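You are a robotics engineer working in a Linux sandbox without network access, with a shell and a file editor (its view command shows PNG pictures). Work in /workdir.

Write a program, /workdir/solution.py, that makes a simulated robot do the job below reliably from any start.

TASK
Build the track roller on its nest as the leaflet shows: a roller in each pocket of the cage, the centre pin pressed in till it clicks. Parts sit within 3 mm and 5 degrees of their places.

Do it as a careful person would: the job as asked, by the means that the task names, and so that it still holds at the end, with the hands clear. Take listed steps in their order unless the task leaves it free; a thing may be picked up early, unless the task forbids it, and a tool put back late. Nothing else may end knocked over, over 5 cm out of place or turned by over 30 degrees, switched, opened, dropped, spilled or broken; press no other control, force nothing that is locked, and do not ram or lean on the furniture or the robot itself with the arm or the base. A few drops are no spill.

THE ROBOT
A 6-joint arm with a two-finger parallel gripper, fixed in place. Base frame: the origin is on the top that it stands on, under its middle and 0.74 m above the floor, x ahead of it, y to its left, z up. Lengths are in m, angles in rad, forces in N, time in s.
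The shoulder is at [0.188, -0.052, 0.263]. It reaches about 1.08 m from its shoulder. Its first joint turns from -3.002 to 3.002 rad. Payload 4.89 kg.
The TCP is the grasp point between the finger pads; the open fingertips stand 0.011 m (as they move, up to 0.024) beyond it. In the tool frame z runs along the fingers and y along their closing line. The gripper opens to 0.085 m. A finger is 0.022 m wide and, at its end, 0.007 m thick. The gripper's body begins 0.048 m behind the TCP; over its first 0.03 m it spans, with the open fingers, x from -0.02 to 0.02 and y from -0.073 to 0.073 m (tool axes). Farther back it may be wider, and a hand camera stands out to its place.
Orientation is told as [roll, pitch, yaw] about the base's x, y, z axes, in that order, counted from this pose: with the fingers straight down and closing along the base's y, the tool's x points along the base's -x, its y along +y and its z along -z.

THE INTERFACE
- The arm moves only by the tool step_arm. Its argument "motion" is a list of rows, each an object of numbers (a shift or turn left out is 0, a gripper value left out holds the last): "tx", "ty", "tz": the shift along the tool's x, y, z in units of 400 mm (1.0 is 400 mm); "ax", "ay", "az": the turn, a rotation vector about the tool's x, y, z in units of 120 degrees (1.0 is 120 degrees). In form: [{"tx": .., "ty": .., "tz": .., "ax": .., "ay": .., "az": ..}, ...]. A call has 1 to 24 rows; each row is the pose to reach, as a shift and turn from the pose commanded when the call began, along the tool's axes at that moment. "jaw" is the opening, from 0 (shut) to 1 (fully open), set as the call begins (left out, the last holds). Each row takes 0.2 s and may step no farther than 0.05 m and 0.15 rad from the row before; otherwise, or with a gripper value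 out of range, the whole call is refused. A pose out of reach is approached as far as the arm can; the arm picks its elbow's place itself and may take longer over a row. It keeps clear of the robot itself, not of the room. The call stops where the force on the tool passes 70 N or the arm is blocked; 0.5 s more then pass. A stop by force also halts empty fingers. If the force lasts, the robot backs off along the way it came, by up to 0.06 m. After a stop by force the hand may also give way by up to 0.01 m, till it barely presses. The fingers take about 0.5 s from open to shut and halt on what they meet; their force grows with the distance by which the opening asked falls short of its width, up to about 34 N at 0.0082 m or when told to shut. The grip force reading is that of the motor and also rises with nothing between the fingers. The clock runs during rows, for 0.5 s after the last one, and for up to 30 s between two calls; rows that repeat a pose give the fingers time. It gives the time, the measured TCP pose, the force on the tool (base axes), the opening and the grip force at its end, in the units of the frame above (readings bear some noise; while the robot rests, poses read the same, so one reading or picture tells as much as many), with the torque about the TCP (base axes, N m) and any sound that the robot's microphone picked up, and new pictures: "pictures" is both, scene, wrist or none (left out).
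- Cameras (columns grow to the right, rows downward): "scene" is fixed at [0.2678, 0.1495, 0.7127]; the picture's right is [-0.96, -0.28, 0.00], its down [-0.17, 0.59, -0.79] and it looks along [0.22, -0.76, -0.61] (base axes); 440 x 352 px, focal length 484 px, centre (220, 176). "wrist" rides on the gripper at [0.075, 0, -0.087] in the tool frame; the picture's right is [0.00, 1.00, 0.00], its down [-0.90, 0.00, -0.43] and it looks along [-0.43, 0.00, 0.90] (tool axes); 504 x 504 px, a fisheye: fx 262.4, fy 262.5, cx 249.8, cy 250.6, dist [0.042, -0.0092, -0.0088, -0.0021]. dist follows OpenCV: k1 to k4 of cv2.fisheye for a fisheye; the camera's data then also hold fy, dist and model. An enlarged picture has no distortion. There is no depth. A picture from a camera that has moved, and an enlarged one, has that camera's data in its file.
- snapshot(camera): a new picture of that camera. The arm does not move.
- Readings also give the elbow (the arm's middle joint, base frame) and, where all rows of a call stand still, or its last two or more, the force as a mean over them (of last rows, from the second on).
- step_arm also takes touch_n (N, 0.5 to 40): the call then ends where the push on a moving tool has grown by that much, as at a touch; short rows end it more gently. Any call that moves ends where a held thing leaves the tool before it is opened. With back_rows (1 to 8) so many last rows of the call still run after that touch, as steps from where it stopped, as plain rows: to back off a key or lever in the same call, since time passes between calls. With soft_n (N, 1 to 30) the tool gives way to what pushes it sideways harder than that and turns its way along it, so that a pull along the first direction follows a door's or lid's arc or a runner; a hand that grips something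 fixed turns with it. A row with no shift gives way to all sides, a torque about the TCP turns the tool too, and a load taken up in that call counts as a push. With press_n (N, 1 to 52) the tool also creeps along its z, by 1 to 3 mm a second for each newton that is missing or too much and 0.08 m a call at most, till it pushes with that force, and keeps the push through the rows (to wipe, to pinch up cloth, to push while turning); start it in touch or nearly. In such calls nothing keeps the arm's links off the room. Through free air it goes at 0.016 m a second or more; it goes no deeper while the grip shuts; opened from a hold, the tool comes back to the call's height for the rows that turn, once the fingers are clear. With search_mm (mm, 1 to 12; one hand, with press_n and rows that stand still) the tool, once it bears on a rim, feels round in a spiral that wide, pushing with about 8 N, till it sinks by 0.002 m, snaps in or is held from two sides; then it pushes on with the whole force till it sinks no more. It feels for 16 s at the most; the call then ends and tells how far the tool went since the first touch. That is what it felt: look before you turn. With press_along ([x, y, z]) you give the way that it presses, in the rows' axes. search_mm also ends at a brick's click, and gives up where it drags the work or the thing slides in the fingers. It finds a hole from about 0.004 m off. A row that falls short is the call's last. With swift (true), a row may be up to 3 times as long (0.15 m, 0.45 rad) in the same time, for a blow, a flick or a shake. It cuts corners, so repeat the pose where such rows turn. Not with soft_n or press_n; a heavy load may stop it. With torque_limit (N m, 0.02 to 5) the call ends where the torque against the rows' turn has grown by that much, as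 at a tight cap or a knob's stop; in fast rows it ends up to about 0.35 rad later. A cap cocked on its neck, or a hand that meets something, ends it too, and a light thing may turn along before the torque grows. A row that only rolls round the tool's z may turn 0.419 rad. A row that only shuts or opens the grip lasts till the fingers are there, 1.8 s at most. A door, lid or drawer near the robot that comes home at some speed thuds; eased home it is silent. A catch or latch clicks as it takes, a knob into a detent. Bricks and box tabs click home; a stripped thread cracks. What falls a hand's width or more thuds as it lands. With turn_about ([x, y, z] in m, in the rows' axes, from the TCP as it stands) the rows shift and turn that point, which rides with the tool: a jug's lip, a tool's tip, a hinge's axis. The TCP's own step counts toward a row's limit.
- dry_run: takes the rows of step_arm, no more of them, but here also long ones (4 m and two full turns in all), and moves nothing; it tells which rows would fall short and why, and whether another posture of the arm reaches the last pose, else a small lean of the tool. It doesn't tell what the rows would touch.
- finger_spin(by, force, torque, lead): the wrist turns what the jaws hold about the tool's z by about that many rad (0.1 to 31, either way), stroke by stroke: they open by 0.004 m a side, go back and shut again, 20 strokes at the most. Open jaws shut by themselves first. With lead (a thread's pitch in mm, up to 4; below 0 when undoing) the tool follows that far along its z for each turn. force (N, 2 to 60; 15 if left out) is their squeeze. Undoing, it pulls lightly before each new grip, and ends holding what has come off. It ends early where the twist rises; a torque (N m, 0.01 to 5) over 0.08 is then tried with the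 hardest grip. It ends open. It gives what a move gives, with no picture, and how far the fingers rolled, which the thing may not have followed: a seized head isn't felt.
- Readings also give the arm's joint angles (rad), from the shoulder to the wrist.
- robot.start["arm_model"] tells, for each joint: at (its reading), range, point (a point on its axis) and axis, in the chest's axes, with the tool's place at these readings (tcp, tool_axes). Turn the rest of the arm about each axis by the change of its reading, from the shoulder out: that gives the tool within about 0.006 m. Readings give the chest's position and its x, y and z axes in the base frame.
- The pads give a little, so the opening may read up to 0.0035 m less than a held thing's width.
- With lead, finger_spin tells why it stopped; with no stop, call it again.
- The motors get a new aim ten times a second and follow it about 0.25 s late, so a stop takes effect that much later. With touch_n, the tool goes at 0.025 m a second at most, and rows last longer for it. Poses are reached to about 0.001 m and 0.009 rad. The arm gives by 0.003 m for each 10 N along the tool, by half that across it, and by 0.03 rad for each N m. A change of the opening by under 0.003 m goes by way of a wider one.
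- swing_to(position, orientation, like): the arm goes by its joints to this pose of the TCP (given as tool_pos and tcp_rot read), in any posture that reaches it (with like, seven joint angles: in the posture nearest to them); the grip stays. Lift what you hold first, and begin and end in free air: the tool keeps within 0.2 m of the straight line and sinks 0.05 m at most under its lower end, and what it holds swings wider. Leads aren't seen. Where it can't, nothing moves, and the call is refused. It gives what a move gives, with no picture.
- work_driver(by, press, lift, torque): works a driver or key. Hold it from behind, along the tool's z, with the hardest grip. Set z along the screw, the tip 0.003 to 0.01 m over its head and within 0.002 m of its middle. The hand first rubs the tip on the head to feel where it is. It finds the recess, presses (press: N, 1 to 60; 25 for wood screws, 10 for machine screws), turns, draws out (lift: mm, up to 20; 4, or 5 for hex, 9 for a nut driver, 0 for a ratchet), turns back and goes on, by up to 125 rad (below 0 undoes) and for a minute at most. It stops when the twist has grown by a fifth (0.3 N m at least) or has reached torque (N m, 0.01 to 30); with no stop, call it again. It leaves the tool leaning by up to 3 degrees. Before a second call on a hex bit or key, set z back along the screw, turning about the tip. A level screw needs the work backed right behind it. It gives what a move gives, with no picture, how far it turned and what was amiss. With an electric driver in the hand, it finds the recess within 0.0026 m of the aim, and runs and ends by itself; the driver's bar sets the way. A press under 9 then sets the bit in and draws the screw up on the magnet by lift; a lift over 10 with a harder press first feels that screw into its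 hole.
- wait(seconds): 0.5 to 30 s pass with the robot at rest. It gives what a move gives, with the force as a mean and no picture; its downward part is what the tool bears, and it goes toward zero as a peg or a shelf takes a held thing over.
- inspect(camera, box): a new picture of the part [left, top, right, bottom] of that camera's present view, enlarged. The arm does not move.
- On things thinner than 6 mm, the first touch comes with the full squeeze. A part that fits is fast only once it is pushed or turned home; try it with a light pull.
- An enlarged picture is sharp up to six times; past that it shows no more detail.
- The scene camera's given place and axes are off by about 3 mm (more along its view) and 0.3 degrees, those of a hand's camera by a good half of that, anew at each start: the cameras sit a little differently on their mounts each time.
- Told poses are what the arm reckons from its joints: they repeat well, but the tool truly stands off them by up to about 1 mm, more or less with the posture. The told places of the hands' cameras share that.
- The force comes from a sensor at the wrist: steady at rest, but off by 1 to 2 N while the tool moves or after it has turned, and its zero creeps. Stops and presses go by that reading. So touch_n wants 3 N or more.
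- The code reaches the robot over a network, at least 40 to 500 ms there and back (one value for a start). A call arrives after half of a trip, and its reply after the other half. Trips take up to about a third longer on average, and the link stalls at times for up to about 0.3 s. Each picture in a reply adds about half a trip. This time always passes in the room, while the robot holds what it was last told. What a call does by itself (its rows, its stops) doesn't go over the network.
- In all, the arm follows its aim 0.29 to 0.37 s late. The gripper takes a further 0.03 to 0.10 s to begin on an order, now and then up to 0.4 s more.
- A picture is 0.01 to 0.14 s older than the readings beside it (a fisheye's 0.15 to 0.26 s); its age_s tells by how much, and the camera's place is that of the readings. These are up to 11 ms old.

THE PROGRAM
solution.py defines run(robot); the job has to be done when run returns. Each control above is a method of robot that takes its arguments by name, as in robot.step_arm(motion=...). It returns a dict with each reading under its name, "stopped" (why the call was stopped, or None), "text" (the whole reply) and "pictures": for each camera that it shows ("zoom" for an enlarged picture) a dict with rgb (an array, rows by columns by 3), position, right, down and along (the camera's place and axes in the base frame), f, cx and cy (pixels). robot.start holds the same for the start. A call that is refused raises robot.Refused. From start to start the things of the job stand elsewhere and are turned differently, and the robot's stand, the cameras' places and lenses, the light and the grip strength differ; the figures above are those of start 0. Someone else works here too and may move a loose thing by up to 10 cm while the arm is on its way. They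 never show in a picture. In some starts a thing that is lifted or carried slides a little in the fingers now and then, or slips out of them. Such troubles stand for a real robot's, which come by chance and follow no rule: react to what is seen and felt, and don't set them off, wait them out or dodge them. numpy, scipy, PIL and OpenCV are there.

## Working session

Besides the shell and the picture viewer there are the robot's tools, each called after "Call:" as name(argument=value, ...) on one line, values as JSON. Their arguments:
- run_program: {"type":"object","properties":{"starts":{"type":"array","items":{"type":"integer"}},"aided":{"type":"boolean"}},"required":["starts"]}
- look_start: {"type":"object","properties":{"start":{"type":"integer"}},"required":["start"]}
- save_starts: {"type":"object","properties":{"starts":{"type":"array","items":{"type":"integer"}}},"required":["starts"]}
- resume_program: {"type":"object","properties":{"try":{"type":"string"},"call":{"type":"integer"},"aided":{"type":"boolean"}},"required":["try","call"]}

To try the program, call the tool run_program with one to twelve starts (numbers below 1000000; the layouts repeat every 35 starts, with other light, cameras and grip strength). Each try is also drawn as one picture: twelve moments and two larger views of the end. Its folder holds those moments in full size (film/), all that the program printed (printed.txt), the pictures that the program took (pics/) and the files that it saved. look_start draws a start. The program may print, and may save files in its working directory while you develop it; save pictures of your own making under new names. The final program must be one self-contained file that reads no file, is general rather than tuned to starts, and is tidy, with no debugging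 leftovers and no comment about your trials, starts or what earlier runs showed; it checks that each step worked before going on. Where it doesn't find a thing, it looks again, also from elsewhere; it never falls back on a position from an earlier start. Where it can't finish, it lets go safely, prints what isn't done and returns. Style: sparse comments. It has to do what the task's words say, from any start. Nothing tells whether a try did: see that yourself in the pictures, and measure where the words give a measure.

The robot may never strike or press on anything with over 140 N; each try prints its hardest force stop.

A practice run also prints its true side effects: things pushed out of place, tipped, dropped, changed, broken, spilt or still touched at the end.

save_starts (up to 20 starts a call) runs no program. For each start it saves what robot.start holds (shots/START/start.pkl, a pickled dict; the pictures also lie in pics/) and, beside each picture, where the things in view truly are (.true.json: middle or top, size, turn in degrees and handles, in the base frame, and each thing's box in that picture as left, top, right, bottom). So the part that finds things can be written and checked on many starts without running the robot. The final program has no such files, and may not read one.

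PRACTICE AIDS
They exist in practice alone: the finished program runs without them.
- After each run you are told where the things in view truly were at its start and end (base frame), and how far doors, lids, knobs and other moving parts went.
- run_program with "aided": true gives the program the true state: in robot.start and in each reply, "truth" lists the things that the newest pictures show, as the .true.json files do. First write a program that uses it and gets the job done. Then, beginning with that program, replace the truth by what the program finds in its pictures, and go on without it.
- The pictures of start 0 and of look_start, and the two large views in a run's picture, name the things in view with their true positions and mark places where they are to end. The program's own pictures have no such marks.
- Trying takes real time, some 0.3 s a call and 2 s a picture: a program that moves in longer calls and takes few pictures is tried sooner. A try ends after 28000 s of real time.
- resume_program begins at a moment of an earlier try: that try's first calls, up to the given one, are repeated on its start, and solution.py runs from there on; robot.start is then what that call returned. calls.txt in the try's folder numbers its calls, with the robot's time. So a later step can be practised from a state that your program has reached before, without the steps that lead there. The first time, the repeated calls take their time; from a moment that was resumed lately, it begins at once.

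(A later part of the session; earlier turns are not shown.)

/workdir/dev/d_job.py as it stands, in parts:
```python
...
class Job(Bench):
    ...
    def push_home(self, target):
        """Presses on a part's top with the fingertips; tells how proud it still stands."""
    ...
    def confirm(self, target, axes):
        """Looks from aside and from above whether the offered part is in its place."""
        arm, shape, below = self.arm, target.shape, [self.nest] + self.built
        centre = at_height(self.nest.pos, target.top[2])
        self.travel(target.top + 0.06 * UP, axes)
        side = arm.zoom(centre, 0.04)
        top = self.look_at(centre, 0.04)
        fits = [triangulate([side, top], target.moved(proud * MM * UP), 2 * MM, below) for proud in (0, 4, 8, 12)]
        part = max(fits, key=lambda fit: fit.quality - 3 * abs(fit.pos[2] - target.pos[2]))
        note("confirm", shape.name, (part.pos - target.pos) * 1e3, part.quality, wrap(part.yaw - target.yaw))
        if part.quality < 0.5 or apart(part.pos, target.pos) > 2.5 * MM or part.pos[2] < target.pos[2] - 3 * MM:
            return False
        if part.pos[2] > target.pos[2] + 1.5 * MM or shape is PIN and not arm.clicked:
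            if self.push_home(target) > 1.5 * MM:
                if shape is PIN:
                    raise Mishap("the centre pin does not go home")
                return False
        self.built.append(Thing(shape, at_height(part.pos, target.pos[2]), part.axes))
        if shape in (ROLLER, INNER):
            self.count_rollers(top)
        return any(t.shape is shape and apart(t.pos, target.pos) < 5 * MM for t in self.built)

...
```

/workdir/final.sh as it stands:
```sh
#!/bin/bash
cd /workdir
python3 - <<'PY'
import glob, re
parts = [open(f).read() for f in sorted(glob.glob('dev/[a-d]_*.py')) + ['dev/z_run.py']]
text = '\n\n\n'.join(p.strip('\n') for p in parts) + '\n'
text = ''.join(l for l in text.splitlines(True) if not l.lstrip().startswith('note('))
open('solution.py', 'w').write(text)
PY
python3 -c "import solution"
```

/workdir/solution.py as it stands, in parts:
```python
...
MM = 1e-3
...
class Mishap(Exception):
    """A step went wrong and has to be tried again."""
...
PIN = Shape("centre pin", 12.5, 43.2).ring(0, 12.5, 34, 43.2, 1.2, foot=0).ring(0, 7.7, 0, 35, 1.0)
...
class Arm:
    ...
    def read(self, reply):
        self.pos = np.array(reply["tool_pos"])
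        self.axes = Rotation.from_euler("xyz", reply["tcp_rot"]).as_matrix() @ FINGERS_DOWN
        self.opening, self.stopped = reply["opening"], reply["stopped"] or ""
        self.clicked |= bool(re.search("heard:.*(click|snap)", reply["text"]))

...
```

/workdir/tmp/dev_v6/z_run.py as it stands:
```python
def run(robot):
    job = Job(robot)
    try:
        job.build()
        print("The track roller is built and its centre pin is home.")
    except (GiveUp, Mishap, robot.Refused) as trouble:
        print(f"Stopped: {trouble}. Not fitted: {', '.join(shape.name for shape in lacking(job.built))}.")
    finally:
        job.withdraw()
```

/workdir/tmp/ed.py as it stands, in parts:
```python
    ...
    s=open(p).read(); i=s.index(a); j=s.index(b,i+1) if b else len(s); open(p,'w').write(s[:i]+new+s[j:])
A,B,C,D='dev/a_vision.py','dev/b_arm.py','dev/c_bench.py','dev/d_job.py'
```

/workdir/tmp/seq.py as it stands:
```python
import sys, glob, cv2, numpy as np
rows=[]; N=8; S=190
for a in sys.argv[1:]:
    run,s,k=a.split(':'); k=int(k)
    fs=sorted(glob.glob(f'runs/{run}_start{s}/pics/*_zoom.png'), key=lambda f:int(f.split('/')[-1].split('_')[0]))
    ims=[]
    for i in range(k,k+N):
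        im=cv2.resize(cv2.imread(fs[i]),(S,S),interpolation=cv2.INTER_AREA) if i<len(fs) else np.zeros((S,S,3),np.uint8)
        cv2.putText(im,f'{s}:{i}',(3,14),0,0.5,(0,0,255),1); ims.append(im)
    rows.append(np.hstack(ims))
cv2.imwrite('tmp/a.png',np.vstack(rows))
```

View /workdir/tmp/a.png

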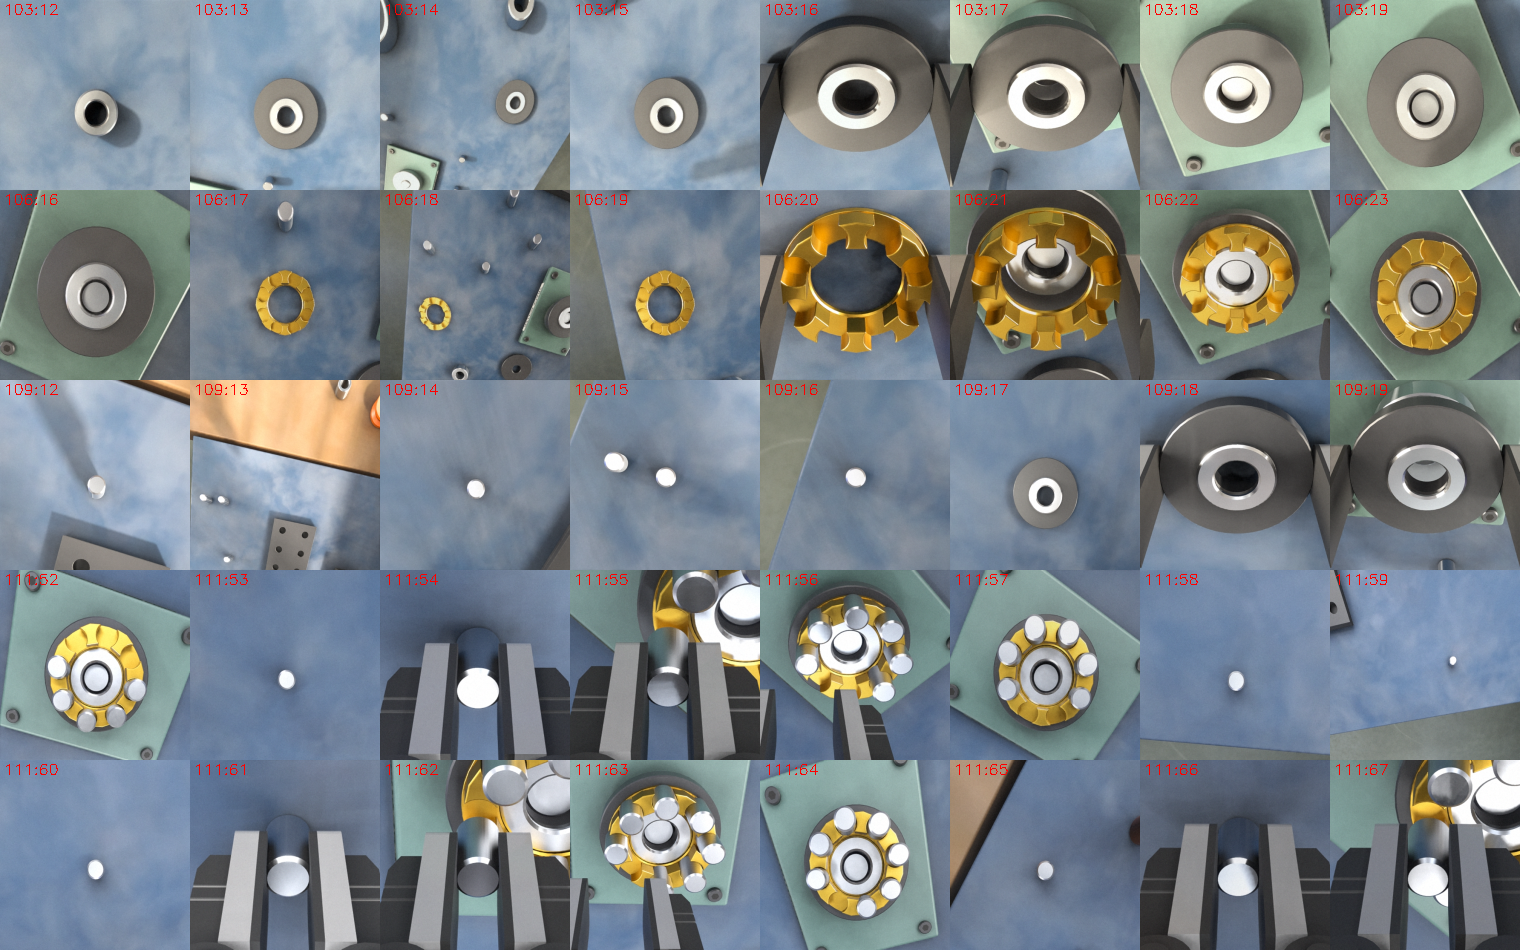

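```bash
cd /workdir && python3 - <<'EOF'
def sub(path, old, new):
    s = open(path).read(); assert s.count(old) == 1, (path, old, s.count(old)); open(path, 'w').write(s.replace(old, new))
sub('dev/d_job.py', '''        if part.pos[2] > target.pos[2] + 1.5 * MM or shape is PIN and not arm.clicked:
            if self.push_home(target) > 1.5 * MM:
                if shape is PIN:
                    raise Mishap("the centre pin does not go home")
                return False
''', '''        if shape is PIN:
            if self.push_home(target) > 1.5 * MM or not arm.clicked:
                raise Mishap("the centre pin does not click home")
        elif part.pos[2] > target.pos[2] + 1.5 * MM and self.push_home(target) > 1.5 * MM:
            return False
''')
sub('dev/z_run.py', 'its centre pin is home', 'its centre pin has clicked home')
EOF
./final.sh && awk 'length>120{print FNR}' solution.py; md5sum solution.py; cp solution.py tmp/final_2.py; tail -62 solution.py
```

```text
f94b1946c7f87c0eeb678a5a36744e25  solution.py

    def advance(self):
        if self.ground is None:
            self.explore()
        elif self.arm.held:
            self.put_down()
        elif self.offered:
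            near = apart(self.arm.aim, self.nest.pos) < 0.03
            if not (near and self.confirm(self.offered, self.arm.aim_axes)):
                self.confirm(self.offered, self.best_attitude(self.offered.top, np.arange(7) * TURN / 7))
            self.offered = None
        elif self.missing():
            self.seek(self.nest.pos if self.hint is None else self.hint)
        elif part := self.surplus():
            self.find(part)
        elif part := self.awkward():
            self.rearrange(part)
        elif self.shaken:
            self.shaken, self.offered = False, self.built.pop() if self.built else None
        else:
            self.fit_next()

    def build(self):
        mishaps = []
        for _ in range(80):
            if len(self.built) == len(PARTS):
                return
            try:
                self.advance()
            except Mishap as mishap:
                print(f"With {len(self.built)} of {len(PARTS)} parts fitted, {mishap}.")
                mishaps.append((len(self.built), str(mishap)))
                if mishaps.count(mishaps[-1]) > 6:
                    raise
                if isinstance(mishap, Slip):
                    self.hint = self.arm.pos
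                    self.shaken |= apart(self.hint, self.nest.pos) < 0.04
                    self.arm.rise_clear()
        raise GiveUp("too many steps went wrong")

    def withdraw(self):
        """Lets go of whatever is held, on the bench, and lifts the hand clear."""
        arm = self.arm
        with suppress(Mishap, GiveUp, self.robot.Refused):
            if arm.held:
                self.put_down()
        with suppress(Mishap):
            if arm.held:
                arm.feel(self.level, 3 * MM, 4)
                arm.release()
        arm.move(at_height(arm.aim, max(arm.aim[2], 0.22)))


def run(robot):
    job = Job(robot)
    try:
        job.build()
        print("The track roller is built and its centre pin has clicked home.")
    except (GiveUp, Mishap, robot.Refused) as trouble:
        print(f"Stopped: {trouble}. Not fitted: {', '.join(shape.name for shape in lacking(job.built))}.")
    finally:
        job.withdraw()
```

Call:
run_program(starts=[112,113,114,115,116,117,118,119,120,121,122,123], aided=false)

```text
start 112: the program ran to its end; ended at 787 s after 394 calls; force stops 0; side effects: none; picture: runs/033_start112/film.png
truly, at the start (base frame, m): stepped side plate middle [1.061, 0.074, 0.005], turned 172.0 degrees; roller cage middle [0.816, 0.082, 0.005], turned -167.0 degrees; inner ring middle [0.808, 0.206, 0.01], turned 124.0 degrees; outer ring middle [0.713, 0.238, 0.011], turned -83.0 degrees; flat side plate middle [0.713, -0.009, 0.004], turned -81.0 degrees; bearing roller middle [0.549, 0.141, 0.009], turned 176.0 degrees; bearing roller middle [0.723, 0.06, 0.009], turned 78.0 degrees; bearing roller middle [0.608, -0.001, 0.009], turned 95.0 degrees; bearing roller middle [0.41, 0.003, 0.009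], turned -50.0 degrees; bearing roller middle [0.767, -0.012, 0.009], turned -175.0 degrees; bearing roller middle [0.823, 0.138, 0.009], turned -139.0 degrees; bearing roller middle [0.449, 0.169, 0.009], turned 105.0 degrees; bearing roller middle [0.59, 0.166, 0.009], turned -106.0 degrees; centre pin middle [0.65, 0.199, 0.022], turned -81.0 degrees; spacer sleeve middle [0.269, 0.102, 0.006], turned 0.0 degrees; belt pulley middle [0.28, 0.167, 0.007], turned 0.0 degrees
truly, at the end (base frame, m): stepped side plate middle [0.7, 0.142, 0.029], turned -95.0 degrees; outer ring middle [0.701, 0.143, 0.043], turned 7.0 degrees; flat side plate middle [0.7, 0.142, 0.059], turned -36.0 degrees; centre pin middle [0.7, 0.142, 0.051], turned -81.0 degrees; leaflet middle [0.703, 0.501, 0.135], turned 0.0 degrees
With 0 of 14 parts fitted, the roller is not where it was.
With 0 of 14 parts fitted, the roller is not where it was.
With 0 of 14 parts fitted, the stepped side plate slipped out.
With 6 of 14 parts fitted, the roller slipped out.
The track roller is built and its centre pin has clicked home.

start 113: the program ran to its end; ended at 536 s after 313 calls; force stops 0; side effects: none; picture: runs/033_start113/film.png
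truly, at the start (base frame, m): stepped side plate middle [0.584, -0.372, 0.005], turned 108.0 degrees; roller cage middle [0.692, -0.584, 0.005], turned 172.0 degrees; inner ring middle [0.817, -0.557, 0.01], turned -124.0 degrees; outer ring middle [0.783, -0.496, 0.011], turned -45.0 degrees; flat side plate middle [0.7, -0.45, 0.004], turned -166.0 degrees; bearing roller middle [0.5, -0.315, 0.009], turned -29.0 degrees; bearing roller middle [0.473, -0.14, 0.009], turned 110.0 degrees; bearing roller middle [0.779, -0.419, 0.009], turned 3.0 degrees; bearing roller middle [0.704, -0.255, 0.009], turned -57.0 degrees; bearing roller middle [0.498, -0.393, 0.009], turned 120.0 degrees; bearing roller middle [0.683, -0.209, 0.009], turned -51.0 degrees; bearing roller middle [0.667, -0.152, 0.009], turned 174.0 degrees; bearing roller middle [0.587, -0.267, 0.009], turned 57.0 degrees; centre pin middle [0.758, -0.292, 0.022], turned 155.0 degrees; belt pulley middle [0.387, -0.009, 0.007], turned -45.0 degrees; leaflet middle [0.884, -0.136, 0.133], turned -57.0 degrees
truly, at the end (base frame, m): stepped side plate middle [0.666, -0.324, 0.029], turned -117.0 degrees; outer ring middle [0.667, -0.324, 0.043], turned 45.0 degrees; flat side plate middle [0.666, -0.324, 0.059], turned -166.0 degrees; centre pin middle [0.666, -0.324, 0.051], turned 155.0 degrees; leaflet middle [0.884, -0.136, 0.133], turned -57.0 degrees
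The track roller is built and its centre pin has clicked home.

start 114: the program ran to its end; ended at 678 s after 329 calls; force stops 0; side effects: none; picture: runs/033_start114/film.png
truly, at the start (base frame, m): stepped side plate middle [0.542, -0.454, 0.005], turned 136.0 degrees; roller cage middle [0.608, -0.416, 0.005], turned 34.0 degrees; inner ring middle [0.634, -0.244, 0.01], turned 94.0 degrees; outer ring middle [0.848, -0.606, 0.011], turned -150.0 degrees; flat side plate middle [0.749, -0.556, 0.004], turned 56.0 degrees; bearing roller middle [0.572, -0.348, 0.009], turned -42.0 degrees; bearing roller middle [0.505, -0.362, 0.009], turned 10.0 degrees; bearing roller middle [0.73, -0.475, 0.009], turned 136.0 degrees; bearing roller middle [0.842, -0.384, 0.009], turned 116.0 degrees; bearing roller middle [0.731, -0.436, 0.009], turned 27.0 degrees; bearing roller middle [0.73, -0.267, 0.009], turned -121.0 degrees; centre pin middle [0.401, -0.317, 0.022], turned 77.0 degrees
truly, at the end (base frame, m): stepped side plate middle [0.666, -0.324, 0.029], turned -88.0 degrees; outer ring middle [0.666, -0.323, 0.043], turned -61.0 degrees; flat side plate middle [0.666, -0.324, 0.059], turned 146.0 degrees; centre pin middle [0.666, -0.324, 0.051], turned 122.0 degrees; leaflet middle [0.769, -0.088, 0.133], turned -40.0 degrees
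The track roller is built and its centre pin has clicked home.

start 115: the program ran to its end; ended at 662 s after 350 calls; force stops 0; side effects: none; picture: runs/033_start115/film.png
truly, at the start (base frame, m): stepped side plate middle [0.651, -0.608, 0.005], turned -108.0 degrees; roller cage middle [0.666, -0.325, 0.005], turned 65.0 degrees; inner ring middle [0.488, -0.48, 0.01], turned 37.0 degrees; outer ring middle [0.748, -0.505, 0.011], turned 87.0 degrees; flat side plate middle [0.583, -0.282, 0.004], turned -83.0 degrees; bearing roller middle [0.432, -0.468, 0.009], turned -160.0 degrees; bearing roller middle [0.462, -0.207, 0.009], turned -68.0 degrees; bearing roller middle [0.534, -0.355, 0.009], turned 64.0 degrees; bearing roller middle [0.314, -0.305, 0.009], turned 7.0 degrees; bearing roller middle [0.472, -0.555, 0.009], turned 143.0 degrees; bearing roller middle [0.367, -0.372, 0.009], turned -95.0 degrees; bearing roller middle [0.467, -0.265, 0.009], turned -45.0 degrees; bearing roller middle [0.68, -0.434, 0.009], turned -70.0 degrees; centre pin middle [0.526, -0.449, 0.022], turned -168.0 degrees; belt pulley middle [0.316, -0.08, 0.007], turned -45.0 degrees; spacer sleeve middle [0.262, -0.118, 0.006], turned -45.0 degrees
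truly, at the end (base frame, m): stepped side plate middle [0.595, -0.394, 0.029], turned -64.0 degrees; outer ring middle [0.595, -0.394, 0.043], turned 131.0 degrees; flat side plate middle [0.595, -0.394, 0.059], turned -38.0 degrees; centre pin middle [0.595, -0.394, 0.051], turned -168.0 degrees; leaflet middle [0.757, -0.189, 0.133], turned -49.0 degrees
With 0 of 14 parts fitted, the roller is not where it was.
With 8 of 14 parts fitted, the roller slipped out.
With 8 of 14 parts fitted, the roller slipped out.
The track roller is built and its centre pin has clicked home.

start 116: the program ran to its end; ended at 654 s after 383 calls; force stops 1, the hardest at 70 N; side effects: none; picture: runs/033_start116/film.png
truly, at the start (base frame, m): stepped side plate middle [0.584, -0.573, 0.005], turned -42.0 degrees; roller cage middle [0.362, -0.361, 0.005], turned -77.0 degrees; inner ring middle [0.346, -0.643, 0.01], turned -135.0 degrees; outer ring middle [0.26, -0.527, 0.011], turned -6.0 degrees; flat side plate middle [0.441, -0.424, 0.004], turned -83.0 degrees; bearing roller middle [0.52, -0.538, 0.009], turned 81.0 degrees; bearing roller middle [0.564, -0.501, 0.009], turned -166.0 degrees; bearing roller middle [0.515, -0.405, 0.009], turned 179.0 degrees; bearing roller middle [0.479, -0.499, 0.009], turned 161.0 degrees; bearing roller middle [0.6, -0.476, 0.009], turned -105.0 degrees; bearing roller middle [0.409, -0.533, 0.009], turned -95.0 degrees; bearing roller middle [0.567, -0.82, 0.009], turned 107.0 degrees; bearing roller middle [0.528, -0.437, 0.009], turned -132.0 degrees; centre pin middle [0.642, -0.751, 0.022], turned -169.0 degrees; leaflet middle [0.259, -0.802, 0.133], turned 145.0 degrees
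truly, at the end (base frame, m): stepped side plate middle [0.466, -0.595, 0.029], turned 58.0 degrees; outer ring middle [0.466, -0.595, 0.043], turned 124.0 degrees; flat side plate middle [0.466, -0.595, 0.059], turned -82.0 degrees; centre pin middle [0.466, -0.595, 0.051], turned -124.0 degrees; leaflet middle [0.259, -0.802, 0.133], turned 145.0 degrees
With 0 of 14 parts fitted, the stepped side plate slipped out.
With 2 of 14 parts fitted, the roller slipped out.
With 11 of 14 parts fitted, the outer ring slid in the fingers.
The track roller is built and its centre pin has clicked home.

start 117: the program ran to its end; ended at 615 s after 321 calls; force stops 0; side effects: none; picture: runs/033_start117/film.png
truly, at the start (base frame, m): stepped side plate middle [0.604, -0.345, 0.005], turned -73.0 degrees; roller cage middle [0.77, -0.609, 0.005], turned 161.0 degrees; inner ring middle [0.392, -0.483, 0.01], turned 124.0 degrees; outer ring middle [0.606, -0.706, 0.011], turned 152.0 degrees; flat side plate middle [0.505, -0.619, 0.004], turned -82.0 degrees; bearing roller middle [0.474, -0.54, 0.009], turned -132.0 degrees; bearing roller middle [0.323, -0.428, 0.009], turned 177.0 degrees; bearing roller middle [0.436, -0.539, 0.009], turned 171.0 degrees; bearing roller middle [0.461, -0.464, 0.009], turned 60.0 degrees; bearing roller middle [0.672, -0.538, 0.009], turned -54.0 degrees; bearing roller middle [0.327, -0.391, 0.009], turned -148.0 degrees; bearing roller middle [0.683, -0.619, 0.009], turned -146.0 degrees; bearing roller middle [0.699, -0.472, 0.009], turned 113.0 degrees; centre pin middle [0.45, -0.238, 0.022], turned 134.0 degrees; end cap middle [0.362, -0.013, 0.007], turned -45.0 degrees; belt pulley middle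 [0.316, -0.151, 0.007], turned -45.0 degrees
truly, at the end (base frame, m): stepped side plate middle [0.595, -0.465, 0.029], turned -163.0 degrees; outer ring middle [0.595, -0.465, 0.043], turned -118.0 degrees; flat side plate middle [0.595, -0.465, 0.059], turned -82.0 degrees; centre pin middle [0.595, -0.465, 0.051], turned -137.0 degrees; leaflet middle [0.84, -0.323, 0.133], turned -42.0 degrees
The track roller is built and its centre pin has clicked home.

start 118: the program ran to its end; ended at 615 s after 363 calls; force stops 0; side effects: none; picture: runs/033_start118/film.png
truly, at the start (base frame, m): stepped side plate middle [0.694, -0.583, 0.005], turned 51.0 degrees; roller cage middle [0.767, -0.651, 0.005], turned 82.0 degrees; inner ring middle [0.601, -0.666, 0.01], turned -37.0 degrees; outer ring middle [0.784, -0.502, 0.011], turned 156.0 degrees; flat side plate middle [0.531, -0.543, 0.004], turned 178.0 degrees; bearing roller middle [0.424, -0.44, 0.009], turned -155.0 degrees; bearing roller middle [0.348, -0.42, 0.009], turned 147.0 degrees; bearing roller middle [0.466, -0.463, 0.009], turned -175.0 degrees; bearing roller middle [0.722, -0.429, 0.009], turned 140.0 degrees; bearing roller middle [0.547, -0.318, 0.009], turned 38.0 degrees; bearing roller middle [0.694, -0.49, 0.009], turned 98.0 degrees; bearing roller middle [0.765, -0.413, 0.009], turned -12.0 degrees; bearing roller middle [0.63, -0.297, 0.009], turned -23.0 degrees; centre pin middle [0.629, -0.522, 0.022], turned -136.0 degrees
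truly, at the end (base frame, m): stepped side plate middle [0.596, -0.395, 0.029], turned 32.0 degrees; outer ring middle [0.596, -0.394, 0.043], turned -160.0 degrees; flat side plate middle [0.596, -0.394, 0.059], turned -137.0 degrees; centre pin middle [0.596, -0.395, 0.051], turned -91.0 degrees; leaflet middle [0.847, -0.269, 0.133], turned -42.0 degrees
With 0 of 14 parts fitted, the stepped side plate slipped out.
With 8 of 14 parts fitted, the fingers missed the roller.
The track roller is built and its centre pin has clicked home.

start 119: the program ran to its end; ended at 532 s after 318 calls; force stops 0; side effects: none; picture: runs/033_start119/film.png
truly, at the start (base frame, m): stepped side plate middle [0.87, -0.624, 0.005], turned -89.0 degrees; roller cage middle [0.678, -0.648, 0.005], turned 150.0 degrees; inner ring middle [0.659, -0.236, 0.01], turned -37.0 degrees; outer ring middle [0.553, -0.486, 0.011], turned 111.0 degrees; flat side plate middle [0.591, -0.34, 0.004], turned 35.0 degrees; bearing roller middle [0.498, -0.162, 0.009], turned -150.0 degrees; bearing roller middle [0.418, -0.37, 0.009], turned -146.0 degrees; bearing roller middle [0.726, -0.543, 0.009], turned -59.0 degrees; bearing roller middle [0.39, -0.344, 0.009], turned -65.0 degrees; bearing roller middle [0.56, -0.139, 0.009], turned -106.0 degrees; bearing roller middle [0.47, -0.434, 0.009], turned -20.0 degrees; bearing roller middle [0.761, -0.396, 0.009], turned 69.0 degrees; bearing roller middle [0.674, -0.56, 0.009], turned -15.0 degrees; centre pin middle [0.74, -0.436, 0.022], turned -7.0 degrees; end cap middle [0.433, 0.058, 0.007], turned -45.0 degrees; nylon roller middle [0.392, -0.007, 0.01], turned -45.0 degrees
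truly, at the end (base frame, m): stepped side plate middle [0.666, -0.395, 0.029], turned -45.0 degrees; outer ring middle [0.667, -0.396, 0.043], turned 156.0 degrees; flat side plate middle [0.666, -0.395, 0.059], turned 34.0 degrees; centre pin middle [0.666, -0.395, 0.051], turned 38.0 degrees; leaflet middle [0.875, -0.229, 0.133], turned -38.0 degrees
With 0 of 14 parts fitted, the roller is not where it was.
The track roller is built and its centre pin has clicked home.

start 120: the program ran to its end; ended at 562 s after 320 calls; force stops 0; side effects: none; picture: runs/033_start120/film.png
truly, at the start (base frame, m): stepped side plate middle [0.737, -0.555, 0.005], turned -172.0 degrees; roller cage middle [0.987, -0.461, 0.005], turned 24.0 degrees; inner ring middle [0.519, -0.381, 0.01], turned -158.0 degrees; outer ring middle [0.622, -0.441, 0.011], turned -135.0 degrees; flat side plate middle [0.749, -0.435, 0.004], turned 33.0 degrees; bearing roller middle [0.588, -0.376, 0.009], turned 165.0 degrees; bearing roller middle [0.487, -0.09, 0.009], turned 176.0 degrees; bearing roller middle [0.55, -0.329, 0.009], turned -130.0 degrees; bearing roller middle [0.582, -0.111, 0.009], turned 92.0 degrees; bearing roller middle [0.738, -0.258, 0.009], turned -52.0 degrees; bearing roller middle [0.797, -0.376, 0.009], turned 47.0 degrees; bearing roller middle [0.508, -0.315, 0.009], turned 175.0 degrees; bearing roller middle [0.472, -0.411, 0.009], turned 136.0 degrees; centre pin middle [0.544, -0.165, 0.022], turned 106.0 degrees; leaflet middle [0.81, -0.104, 0.133], turned -50.0 degrees; end cap middle [0.433, 0.129, 0.007], turned -45.0 degrees
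truly, at the end (base frame, m): stepped side plate middle [0.666, -0.324, 0.029], turned -37.0 degrees; outer ring middle [0.666, -0.324, 0.043], turned -90.0 degrees; flat side plate middle [0.666, -0.324, 0.059], turned 78.0 degrees; centre pin middle [0.666, -0.324, 0.051], turned 150.0 degrees; leaflet middle [0.81, -0.104, 0.133], turned -50.0 degrees
The track roller is built and its centre pin has clicked home.

start 121: the program ran to its end; ended at 607 s after 357 calls; force stops 0; side effects: none; picture: runs/033_start121/film.png
truly, at the start (base frame, m): stepped side plate middle [0.576, -0.435, 0.005], turned -46.0 degrees; roller cage middle [0.326, -0.289, 0.005], turned 5.0 degrees; inner ring middle [0.696, -0.526, 0.01], turned 65.0 degrees; outer ring middle [0.353, -0.391, 0.011], turned 141.0 degrees; flat side plate middle [0.646, -0.356, 0.004], turned -63.0 degrees; bearing roller middle [0.74, -0.725, 0.009], turned 126.0 degrees; bearing roller middle [0.785, -0.501, 0.009], turned 0.0 degrees; bearing roller middle [0.499, -0.65, 0.009], turned 72.0 degrees; bearing roller middle [0.611, -0.686, 0.009], turned 33.0 degrees; bearing roller middle [0.673, -0.427, 0.009], turned 47.0 degrees; bearing roller middle [0.736, -0.554, 0.009], turned -140.0 degrees; bearing roller middle [0.476, -0.616, 0.009], turned -22.0 degrees; bearing roller middle [0.48, -0.431, 0.009], turned -125.0 degrees; centre pin middle [0.74, -0.8, 0.022], turned 66.0 degrees; blue cloth middle [0.474, 0.197, 0.048], its own corners [[0.358, 0.207, 0.047], [0.439, 0.094, 0.035], [0.544, 0.203, 0.057], [0.466, 0.322, 0.035]], 38% lying open
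truly, at the end (base frame, m): stepped side plate middle [0.571, -0.56, 0.029], turned 179.0 degrees; outer ring middle [0.571, -0.56, 0.043], turned -130.0 degrees; flat side plate middle [0.571, -0.56, 0.059], turned -63.0 degrees; centre pin middle [0.571, -0.56, 0.051], turned 157.0 degrees; leaflet middle [0.348, -0.728, 0.133], turned 141.0 degrees
With 1 of 14 parts fitted, the roller cage slid in the fingers.
With 2 of 14 parts fitted, the roller is not where it was.
The track roller is built and its centre pin has clicked home.

start 122: the program ran to its end; ended at 659 s after 318 calls; force stops 0; side effects: none; picture: runs/033_start122/film.png
truly, at the start (base frame, m): stepped side plate middle [0.788, -0.31, 0.005], turned 120.0 degrees; roller cage middle [0.714, -0.469, 0.005], turned 17.0 degrees; inner ring middle [0.569, -0.442, 0.01], turned -151.0 degrees; outer ring middle [0.747, -0.575, 0.011], turned 40.0 degrees; flat side plate middle [0.88, -0.438, 0.004], turned 132.0 degrees; bearing roller middle [0.598, -0.267, 0.009], turned 178.0 degrees; bearing roller middle [0.488, -0.382, 0.009], turned 1.0 degrees; bearing roller middle [0.487, -0.424, 0.009], turned 108.0 degrees; bearing roller middle [0.407, -0.284, 0.009], turned 174.0 degrees; bearing roller middle [0.572, -0.045, 0.009], turned 65.0 degrees; bearing roller middle [0.559, -0.37, 0.009], turned 78.0 degrees; bearing roller middle [0.689, -0.217, 0.009], turned -131.0 degrees; bearing roller middle [0.583, -0.3, 0.009], turned 58.0 degrees; centre pin middle [0.589, -0.121, 0.022], turned -46.0 degrees; end cap middle [0.433, 0.129, 0.007], turned -45.0 degrees; nylon roller middle [0.392, 0.064, 0.01], turned -45.0 degrees
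truly, at the end (base frame, m): stepped side plate middle [0.666, -0.324, 0.029], turned -105.0 degrees; outer ring middle [0.667, -0.324, 0.043], turned 130.0 degrees; flat side plate middle [0.667, -0.324, 0.059], turned 177.0 degrees; centre pin middle [0.666, -0.324, 0.051], turned -1.0 degrees; leaflet middle [0.903, -0.142, 0.133], turned -57.0 degrees
The track roller is built and its centre pin has clicked home.

start 123: the program ran to its end; ended at 630 s after 354 calls; force stops 0; side effects: none; picture: runs/033_start123/film.png
truly, at the start (base frame, m): stepped side plate middle [0.76, -0.692, 0.005], turned -113.0 degrees; roller cage middle [0.826, -0.628, 0.005], turned -87.0 degrees; inner ring middle [0.666, -0.771, 0.01], turned 58.0 degrees; outer ring middle [0.638, -0.612, 0.011], turned 1.0 degrees; flat side plate middle [0.475, -0.571, 0.004], turned -88.0 degrees; bearing roller middle [0.448, -0.489, 0.009], turned 102.0 degrees; bearing roller middle [0.615, -0.367, 0.009], turned 118.0 degrees; bearing roller middle [0.338, -0.33, 0.009], turned 143.0 degrees; bearing roller middle [0.485, -0.376, 0.009], turned -76.0 degrees; bearing roller middle [0.279, -0.367, 0.009], turned -116.0 degrees; bearing roller middle [0.543, -0.528, 0.009], turned 53.0 degrees; bearing roller middle [0.648, -0.376, 0.009], turned 13.0 degrees; bearing roller middle [0.549, -0.207, 0.009], turned 51.0 degrees; centre pin middle [0.361, -0.458, 0.022], turned 0.0 degrees; end cap middle [0.362, -0.013, 0.007], turned -45.0 degrees; nylon roller middle [0.321, -0.078, 0.01], turned -45.0 degrees
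truly, at the end (base frame, m): stepped side plate middle [0.595, -0.465, 0.029], turned 67.0 degrees; outer ring middle [0.595, -0.466, 0.043], turned 1.0 degrees; flat side plate middle [0.595, -0.466, 0.059], turned -43.0 degrees; centre pin middle [0.595, -0.465, 0.051], turned 89.0 degrees; leaflet middle [0.81, -0.321, 0.133], turned -48.0 degrees
The track roller is built and its centre pin has clicked home.
```

```bash
cd /workdir; grep -v "step_arm$\|inspect$\|snapshot$" runs/033_start116/calls.txt | head; python3 - <<'EOF'
L=[l.split() for l in open('/workdir/runs/033_start116/calls.txt')]
k=-1; out=[]; t=0
for l in L:
    if not l[0].isdigit(): continue
    if l[3].startswith('inspect'): k+=1; out.append(f'\n[{k}@{l[0]}]')
    else: out.append('%.1f'%(float(l[1])-t))
    t=float(l[1])
print(' '.join(out).replace('\n',''))
EOF
python3 tmp/seq.py 033:116:12 033:116:20 033:116:28 033:116:36 033:116:80 033:116:88; ls shots | head -50; grep -l leaflet shots/7/pics/*.json
```

```text
0.1 4.3 1.0 [0@4] 0.5 0.2 3.0 [1@8] 4.7 [2@10] 3.7 [3@12] 3.5 [4@14] 3.7 [5@16] 3.7 4.0 1.2 4.3 [6@21] 3.4 [7@23] 3.1 [8@25] 3.2 [9@27] 3.0 [10@29] 3.5 [11@31] 3.1 [12@33] 5.3 3.4 1.6 3.2 2.8 2.8 2.1 1.4 1.8 4.4 [13@44] 2.7 2.4 1.5 5.9 5.5 1.0 2.7 2.9 1.3 2.4 2.6 [14@56] 2.8 2.2 1.3 1.4 [15@61] 3.2 1.7 3.2 [16@65] 1.6 [17@67] 2.2 [18@69] 2.5 [19@71] 2.6 2.2 2.0 1.4 [20@76] 2.7 2.8 [21@79] 2.0 2.0 1.9 2.4 1.8 1.9 1.4 [22@87] 1.8 [23@89] 3.2 [24@91] 2.6 2.1 0.9 1.4 [25@96] 2.9 3.8 [26@99] 2.0 2.0 2.1 1.4 1.8 1.3 [27@106] 1.9 [28@108] 2.0 [29@110] 2.2 2.4 1.6 [30@114] 2.9 1.8 2.1 [31@118] 1.9 [32@120] 1.7 [33@122] 3.2 [34@124] 2.2 2.4 1.6 [35@128] 4.3 [36@130] 2.1 1.9 2.0 2.0 3.1 1.6 1.7 1.4 [37@139] 1.6 [38@141] 2.0 [39@143] 2.3 2.3 1.6 [40@147] 2.9 2.6 [41@150] 2.0 3.2 1.8 1.7 1.4 [42@156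] 1.6 [43@158] 4.4 [44@160] 2.6 2.4 1.6 [45@164] 3.4 3.2 [46@167] 2.0 2.0 2.0 1.9 3.2 1.8 1.7 1.4 [47@176] 1.8 [48@178] 2.5 [49@180] 2.2 2.4 1.6 [50@184] 3.0 2.8 [51@187] 2.1 1.9 2.0 1.9 3.2 1.8 1.8 1.3 [52@196] 1.7 [53@198] 2.3 [54@200] 2.4 2.4 1.6 [55@204] 3.7 3.4 [56@207] 2.0 2.0 2.0 3.3 1.4 1.7 1.4 [57@215] 1.6 [58@217] 2.4 [59@219] 2.2 2.4 1.6 [60@223] 2.5 3.0 [61@226] 2.0 2.0 1.9 2.0 2.0 1.9 2.0 3.2 1.8 1.7 1.4 [62@238] 1.8 [63@240] 2.4 [64@242] 2.2 2.4 1.5 [65@246] 2.7 3.0 [66@249] 2.0 2.0 3.1 1.8 1.8 1.3 [67@256] 1.7 [68@258] 2.4 [69@260] 1.7 2.4 1.6 [70@264] 4.1 [71@266] 2.0 2.0 1.9 2.0 1.7 1.4 1.8 1.3 [72@275] 1.7 [73@277] 2.2 [74@279] 1.8 2.6 1.5 [75@283] 2.3 2.4 [76@286] 2.0 2.0 2.0 1.9 2.0 3.6 1.3 1.8 1.3 [77@296] 1.9 [78@298] 3.0 [79@300] 2.2 2.6 2.0 1.4 [80@305] 2.9 3.0 [81@308] 4.1 1.4 2.7 2.9 1.3 2.4 1.9 [82@316] 1.6 [83@318] 2.3 [84@320] 2.3 2.6 2.0 1.4 [85@325] 3.3 [86@327] 2.0 2.0 5.6 1.4 2.2 1.7 1.8 [87@335] 1.7 [88@337] 2.7 [89@339] 2.5 1.9 2.1 1.3 [90@344] 3.1 2.6 [91@347] 2.0 2.0 2.0 1.9 1.8 1.8 1.7 1.4 [92@356] 1.6 [93@358] 2.2 [94@360] 2.0 3.4 1.5 [95@364] 2.7 2.0 [96@367] 2.0 2.0 1.9 5.6 2.2 1.4 1.7 1.8 [97@376] 2.0 [98@378] 2.1 3.7 2.8 1.8 1.9
0
1
10
11
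12
13
14
15
16
17
18
19
2
20
21
22
23
24
25
26
27
28
29
3
30
31
32
33
34
35
36
4
5
6
7
70
8
9
```

View /workdir/tmp/a.png

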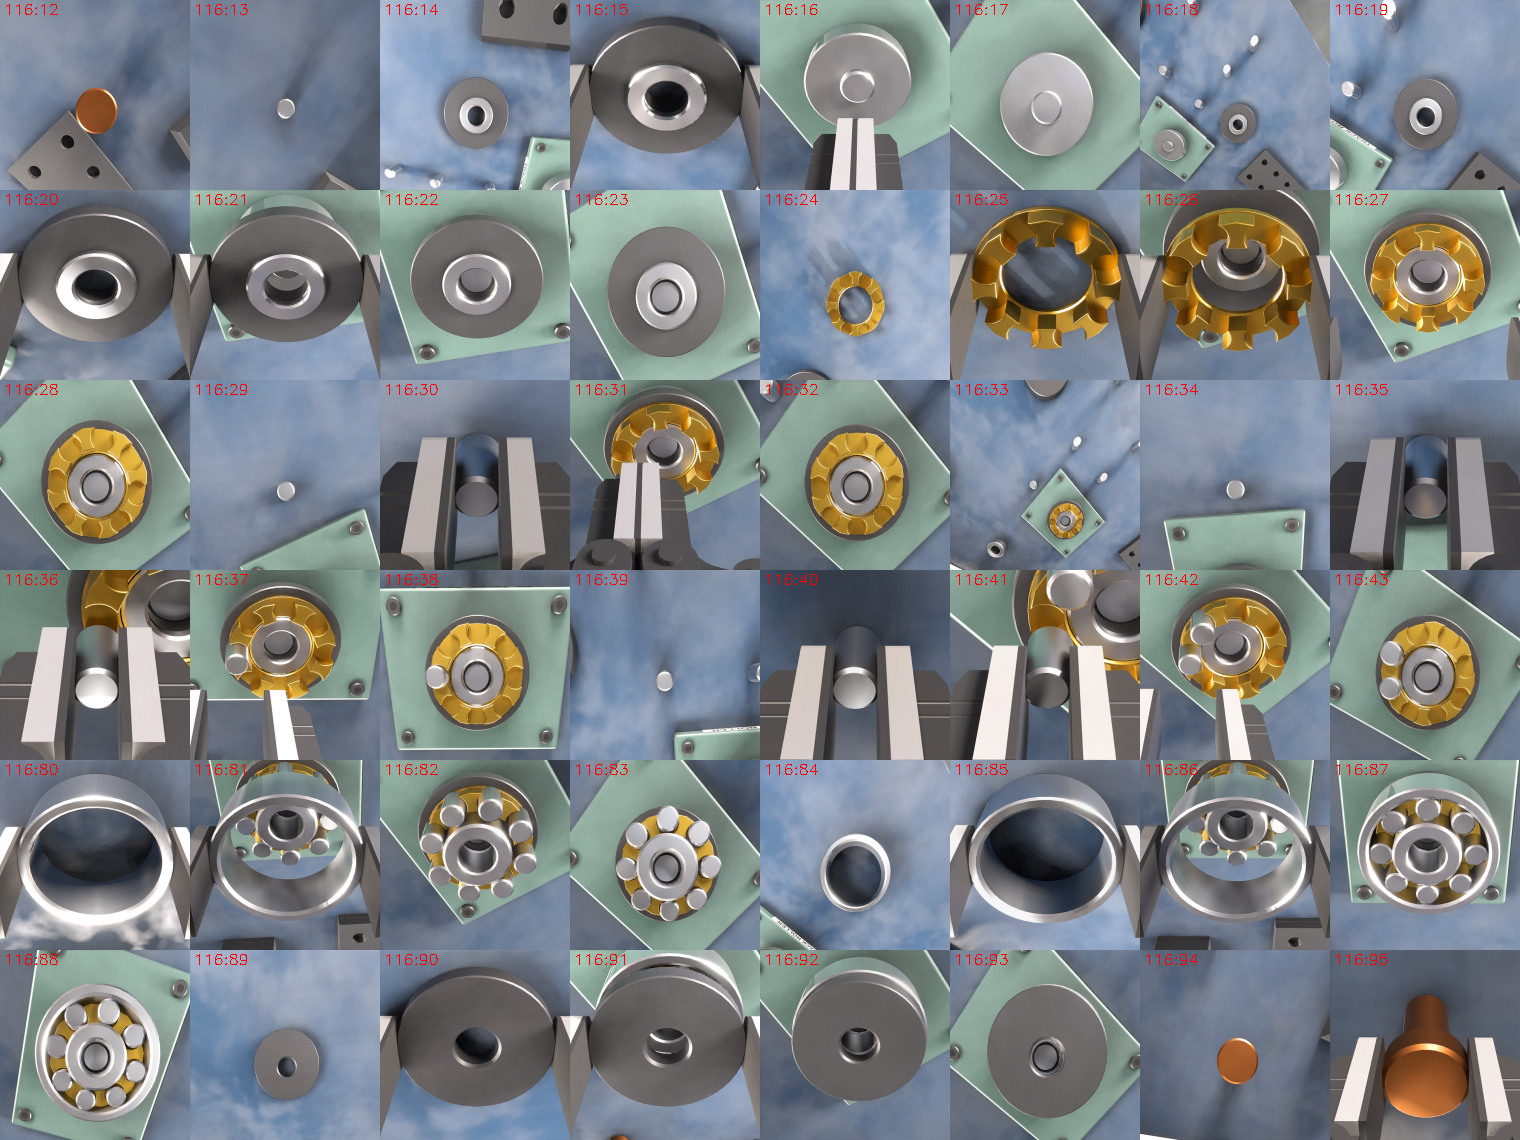

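View /workdir/runs/033_start112/film.png

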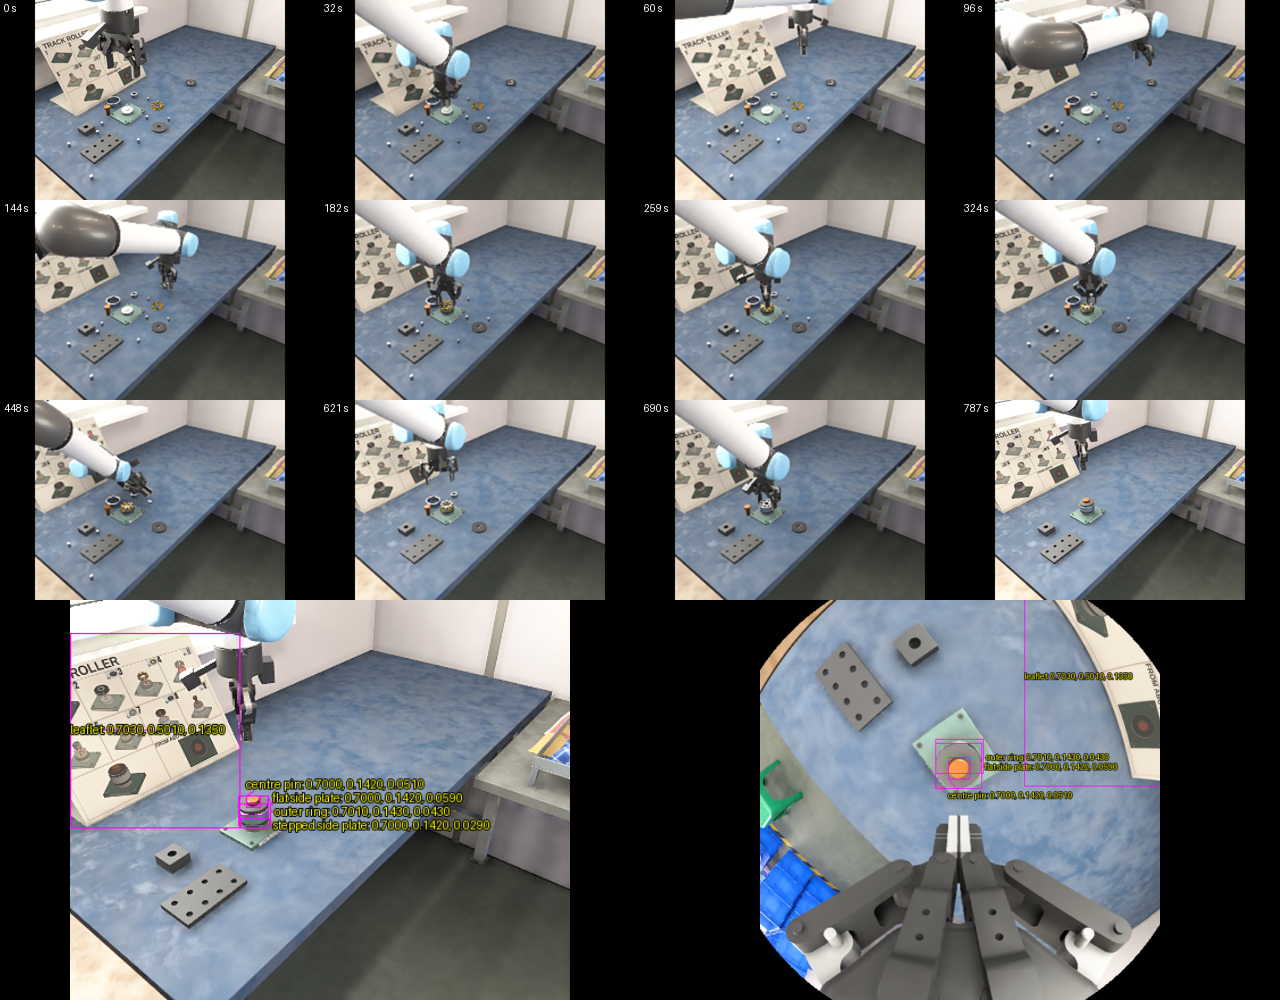

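```bash
cd /workdir && cat > solution.py <<'EOF'
def run(robot):
    print(robot.start["text"])
EOF
ls runs/033_start112/film; python3 - <<'EOF'
import cv2, glob, numpy as np
fs=sorted(glob.glob('/workdir/runs/033_start112/film/*'))
fs=[f for f in fs if f.endswith('png')][:6]
print(fs)
ims=[cv2.resize(cv2.imread(f),(500,400)) for f in fs]
cv2.imwrite('/workdir/tmp/a.png',np.vstack([np.hstack(ims[:3]),np.hstack(ims[3:6])]))
EOF
grep -h "STOP" runs/0{13,14,15,16,19,20,27,28,31}_*/notes.txt | grep -v "left the tool" | cut -c1-170 | head -30
```

```text
00_0s.png
01_32s.png
02_60s.png
03_96s.png
04_144s.png
05_182s.png
06_259s.png
07_324s.png
08_448s.png
09_621s.png
10_690s.png
11_787s.png
['/workdir/runs/033_start112/film/00_0s.png', '/workdir/runs/033_start112/film/01_32s.png', '/workdir/runs/033_start112/film/02_60s.png', '/workdir/runs/033_start112/film/03_96s.png', '/workdir/runs/033_start112/film/04_144s.png', '/workdir/runs/033_start112/film/05_182s.png']
559 p75 STOP stopped in row 7: the arm was blocked (forearm on something outside); the commanded pose is now the measured one [0.733 -0.221 0.051] 0.0182
579 p77 STOP stopped in row 7: the arm was blocked (forearm on something outside); the commanded pose is now the measured one [0.733 -0.221 0.053] 0.0182
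183 p24 STOP stopped in row 1: the force on the tool passed its limit at 70 N (the readings are from after the stop); the commanded pose is now the measured one [0.415 -0
169 p16 STOP stopped in row 1: the force on the tool passed its limit at 70 N (the readings are from after the stop); the commanded pose is now the measured one [0.404 -0
```

View /workdir/tmp/a.png

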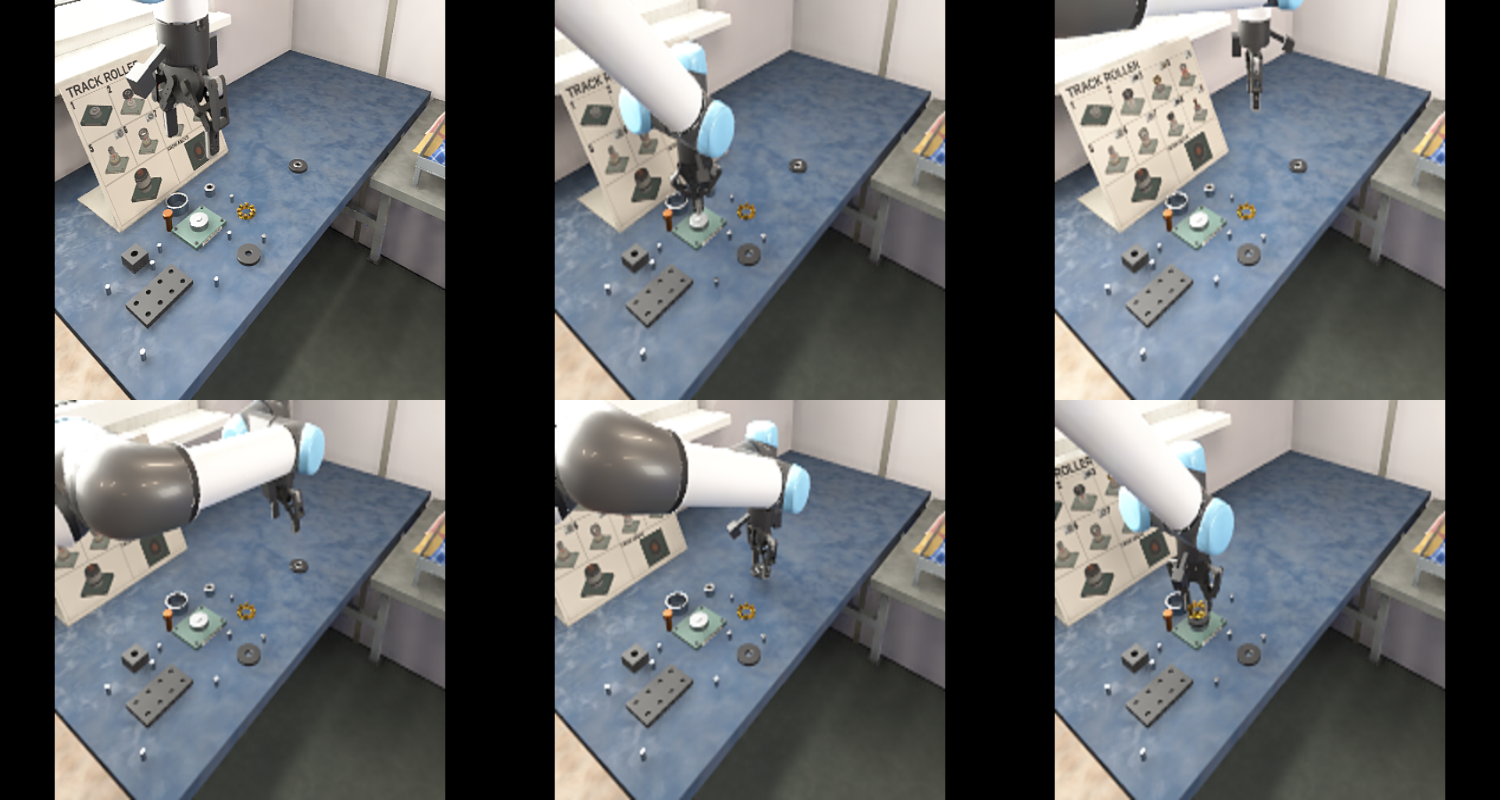

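Call:
resume_program(try="033_start116", call=94)

```text
start 116: the program ran to its end; ended at 179 s after 0 calls; force stops 1, the hardest at 70 N; side effects: tr cage is still touched; picture: runs/034_start116/film.png
truly, at the start (base frame, m): stepped side plate middle [0.584, -0.573, 0.005], turned -42.0 degrees; roller cage middle [0.362, -0.361, 0.005], turned -77.0 degrees; inner ring middle [0.346, -0.643, 0.01], turned -135.0 degrees; outer ring middle [0.26, -0.527, 0.011], turned -6.0 degrees; flat side plate middle [0.441, -0.424, 0.004], turned -83.0 degrees; bearing roller middle [0.52, -0.538, 0.009], turned 81.0 degrees; bearing roller middle [0.564, -0.501, 0.009], turned -166.0 degrees; bearing roller middle [0.515, -0.405, 0.009], turned 179.0 degrees; bearing roller middle [0.479, -0.499, 0.009], turned 161.0 degrees; bearing roller middle [0.6, -0.476, 0.009], turned -105.0 degrees; bearing roller middle [0.409, -0.533, 0.009], turned -95.0 degrees; bearing roller middle [0.567, -0.82, 0.009], turned 107.0 degrees; bearing roller middle [0.528, -0.437, 0.009], turned -132.0 degrees; centre pin middle [0.642, -0.751, 0.022], turned -169.0 degrees; leaflet middle [0.259, -0.802, 0.133], turned 145.0 degrees
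truly, at the end (base frame, m): stepped side plate middle [0.466, -0.595, 0.029], turned 58.0 degrees; roller cage middle [0.362, -0.361, 0.005], turned -77.0 degrees; inner ring middle [0.346, -0.643, 0.01], turned -135.0 degrees; outer ring middle [0.26, -0.527, 0.011], turned -6.0 degrees; flat side plate middle [0.441, -0.424, 0.004], turned -83.0 degrees; bearing roller middle [0.52, -0.538, 0.009], turned 81.0 degrees; bearing roller middle [0.564, -0.501, 0.009], turned -166.0 degrees; bearing roller middle [0.515, -0.405, 0.009], turned 179.0 degrees; bearing roller middle [0.479, -0.499, 0.009], turned 161.0 degrees; bearing roller middle [0.6, -0.476, 0.009], turned -105.0 degrees; bearing roller middle [0.409, -0.533, 0.009], turned -95.0 degrees; bearing roller middle [0.476, -0.776, 0.009], turned 138.0 degrees; bearing roller middle [0.528, -0.437, 0.009], turned -132.0 degrees; centre pin middle [0.456, -0.733, 0.022], turned -169.0 degrees; leaflet middle [0.259, -0.802, 0.133], turned 145.0 degrees
clock: 179.1
tool_pos: [0.3633, -0.3605, 0.0239]
tcp_rot: [-0.001, 0.002, -0.168]
wrist_force: [-0.1, -0.1, -0.7]
mean force: [-0.6, 0.14, 3.79]
wrist_torque: [0.0, 0.01, 0.0]
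opening: 0.0465
gripper_force: 11.5
joint angles: [-1.159, 0.52, 0.0, 2.255, 2.775, 1.573, -0.991]
elbow: [0.151, -0.1911, 0.6321]
joints allow a turn about the tool's z of: [4.014, -1.92]
chest position: [-0.0001, 0.0001, 0.2631]
chest axes: [[1.0, 0.0, 0.0], [0.0, 1.0, 0.0], [0.0, 0.0, 1.0]]
stops so far: 1, the hardest at 70 N
stopped in row 1: the force on the tool passed its limit at 70 N (the readings are from after the stop); the commanded pose is now the measured one
```

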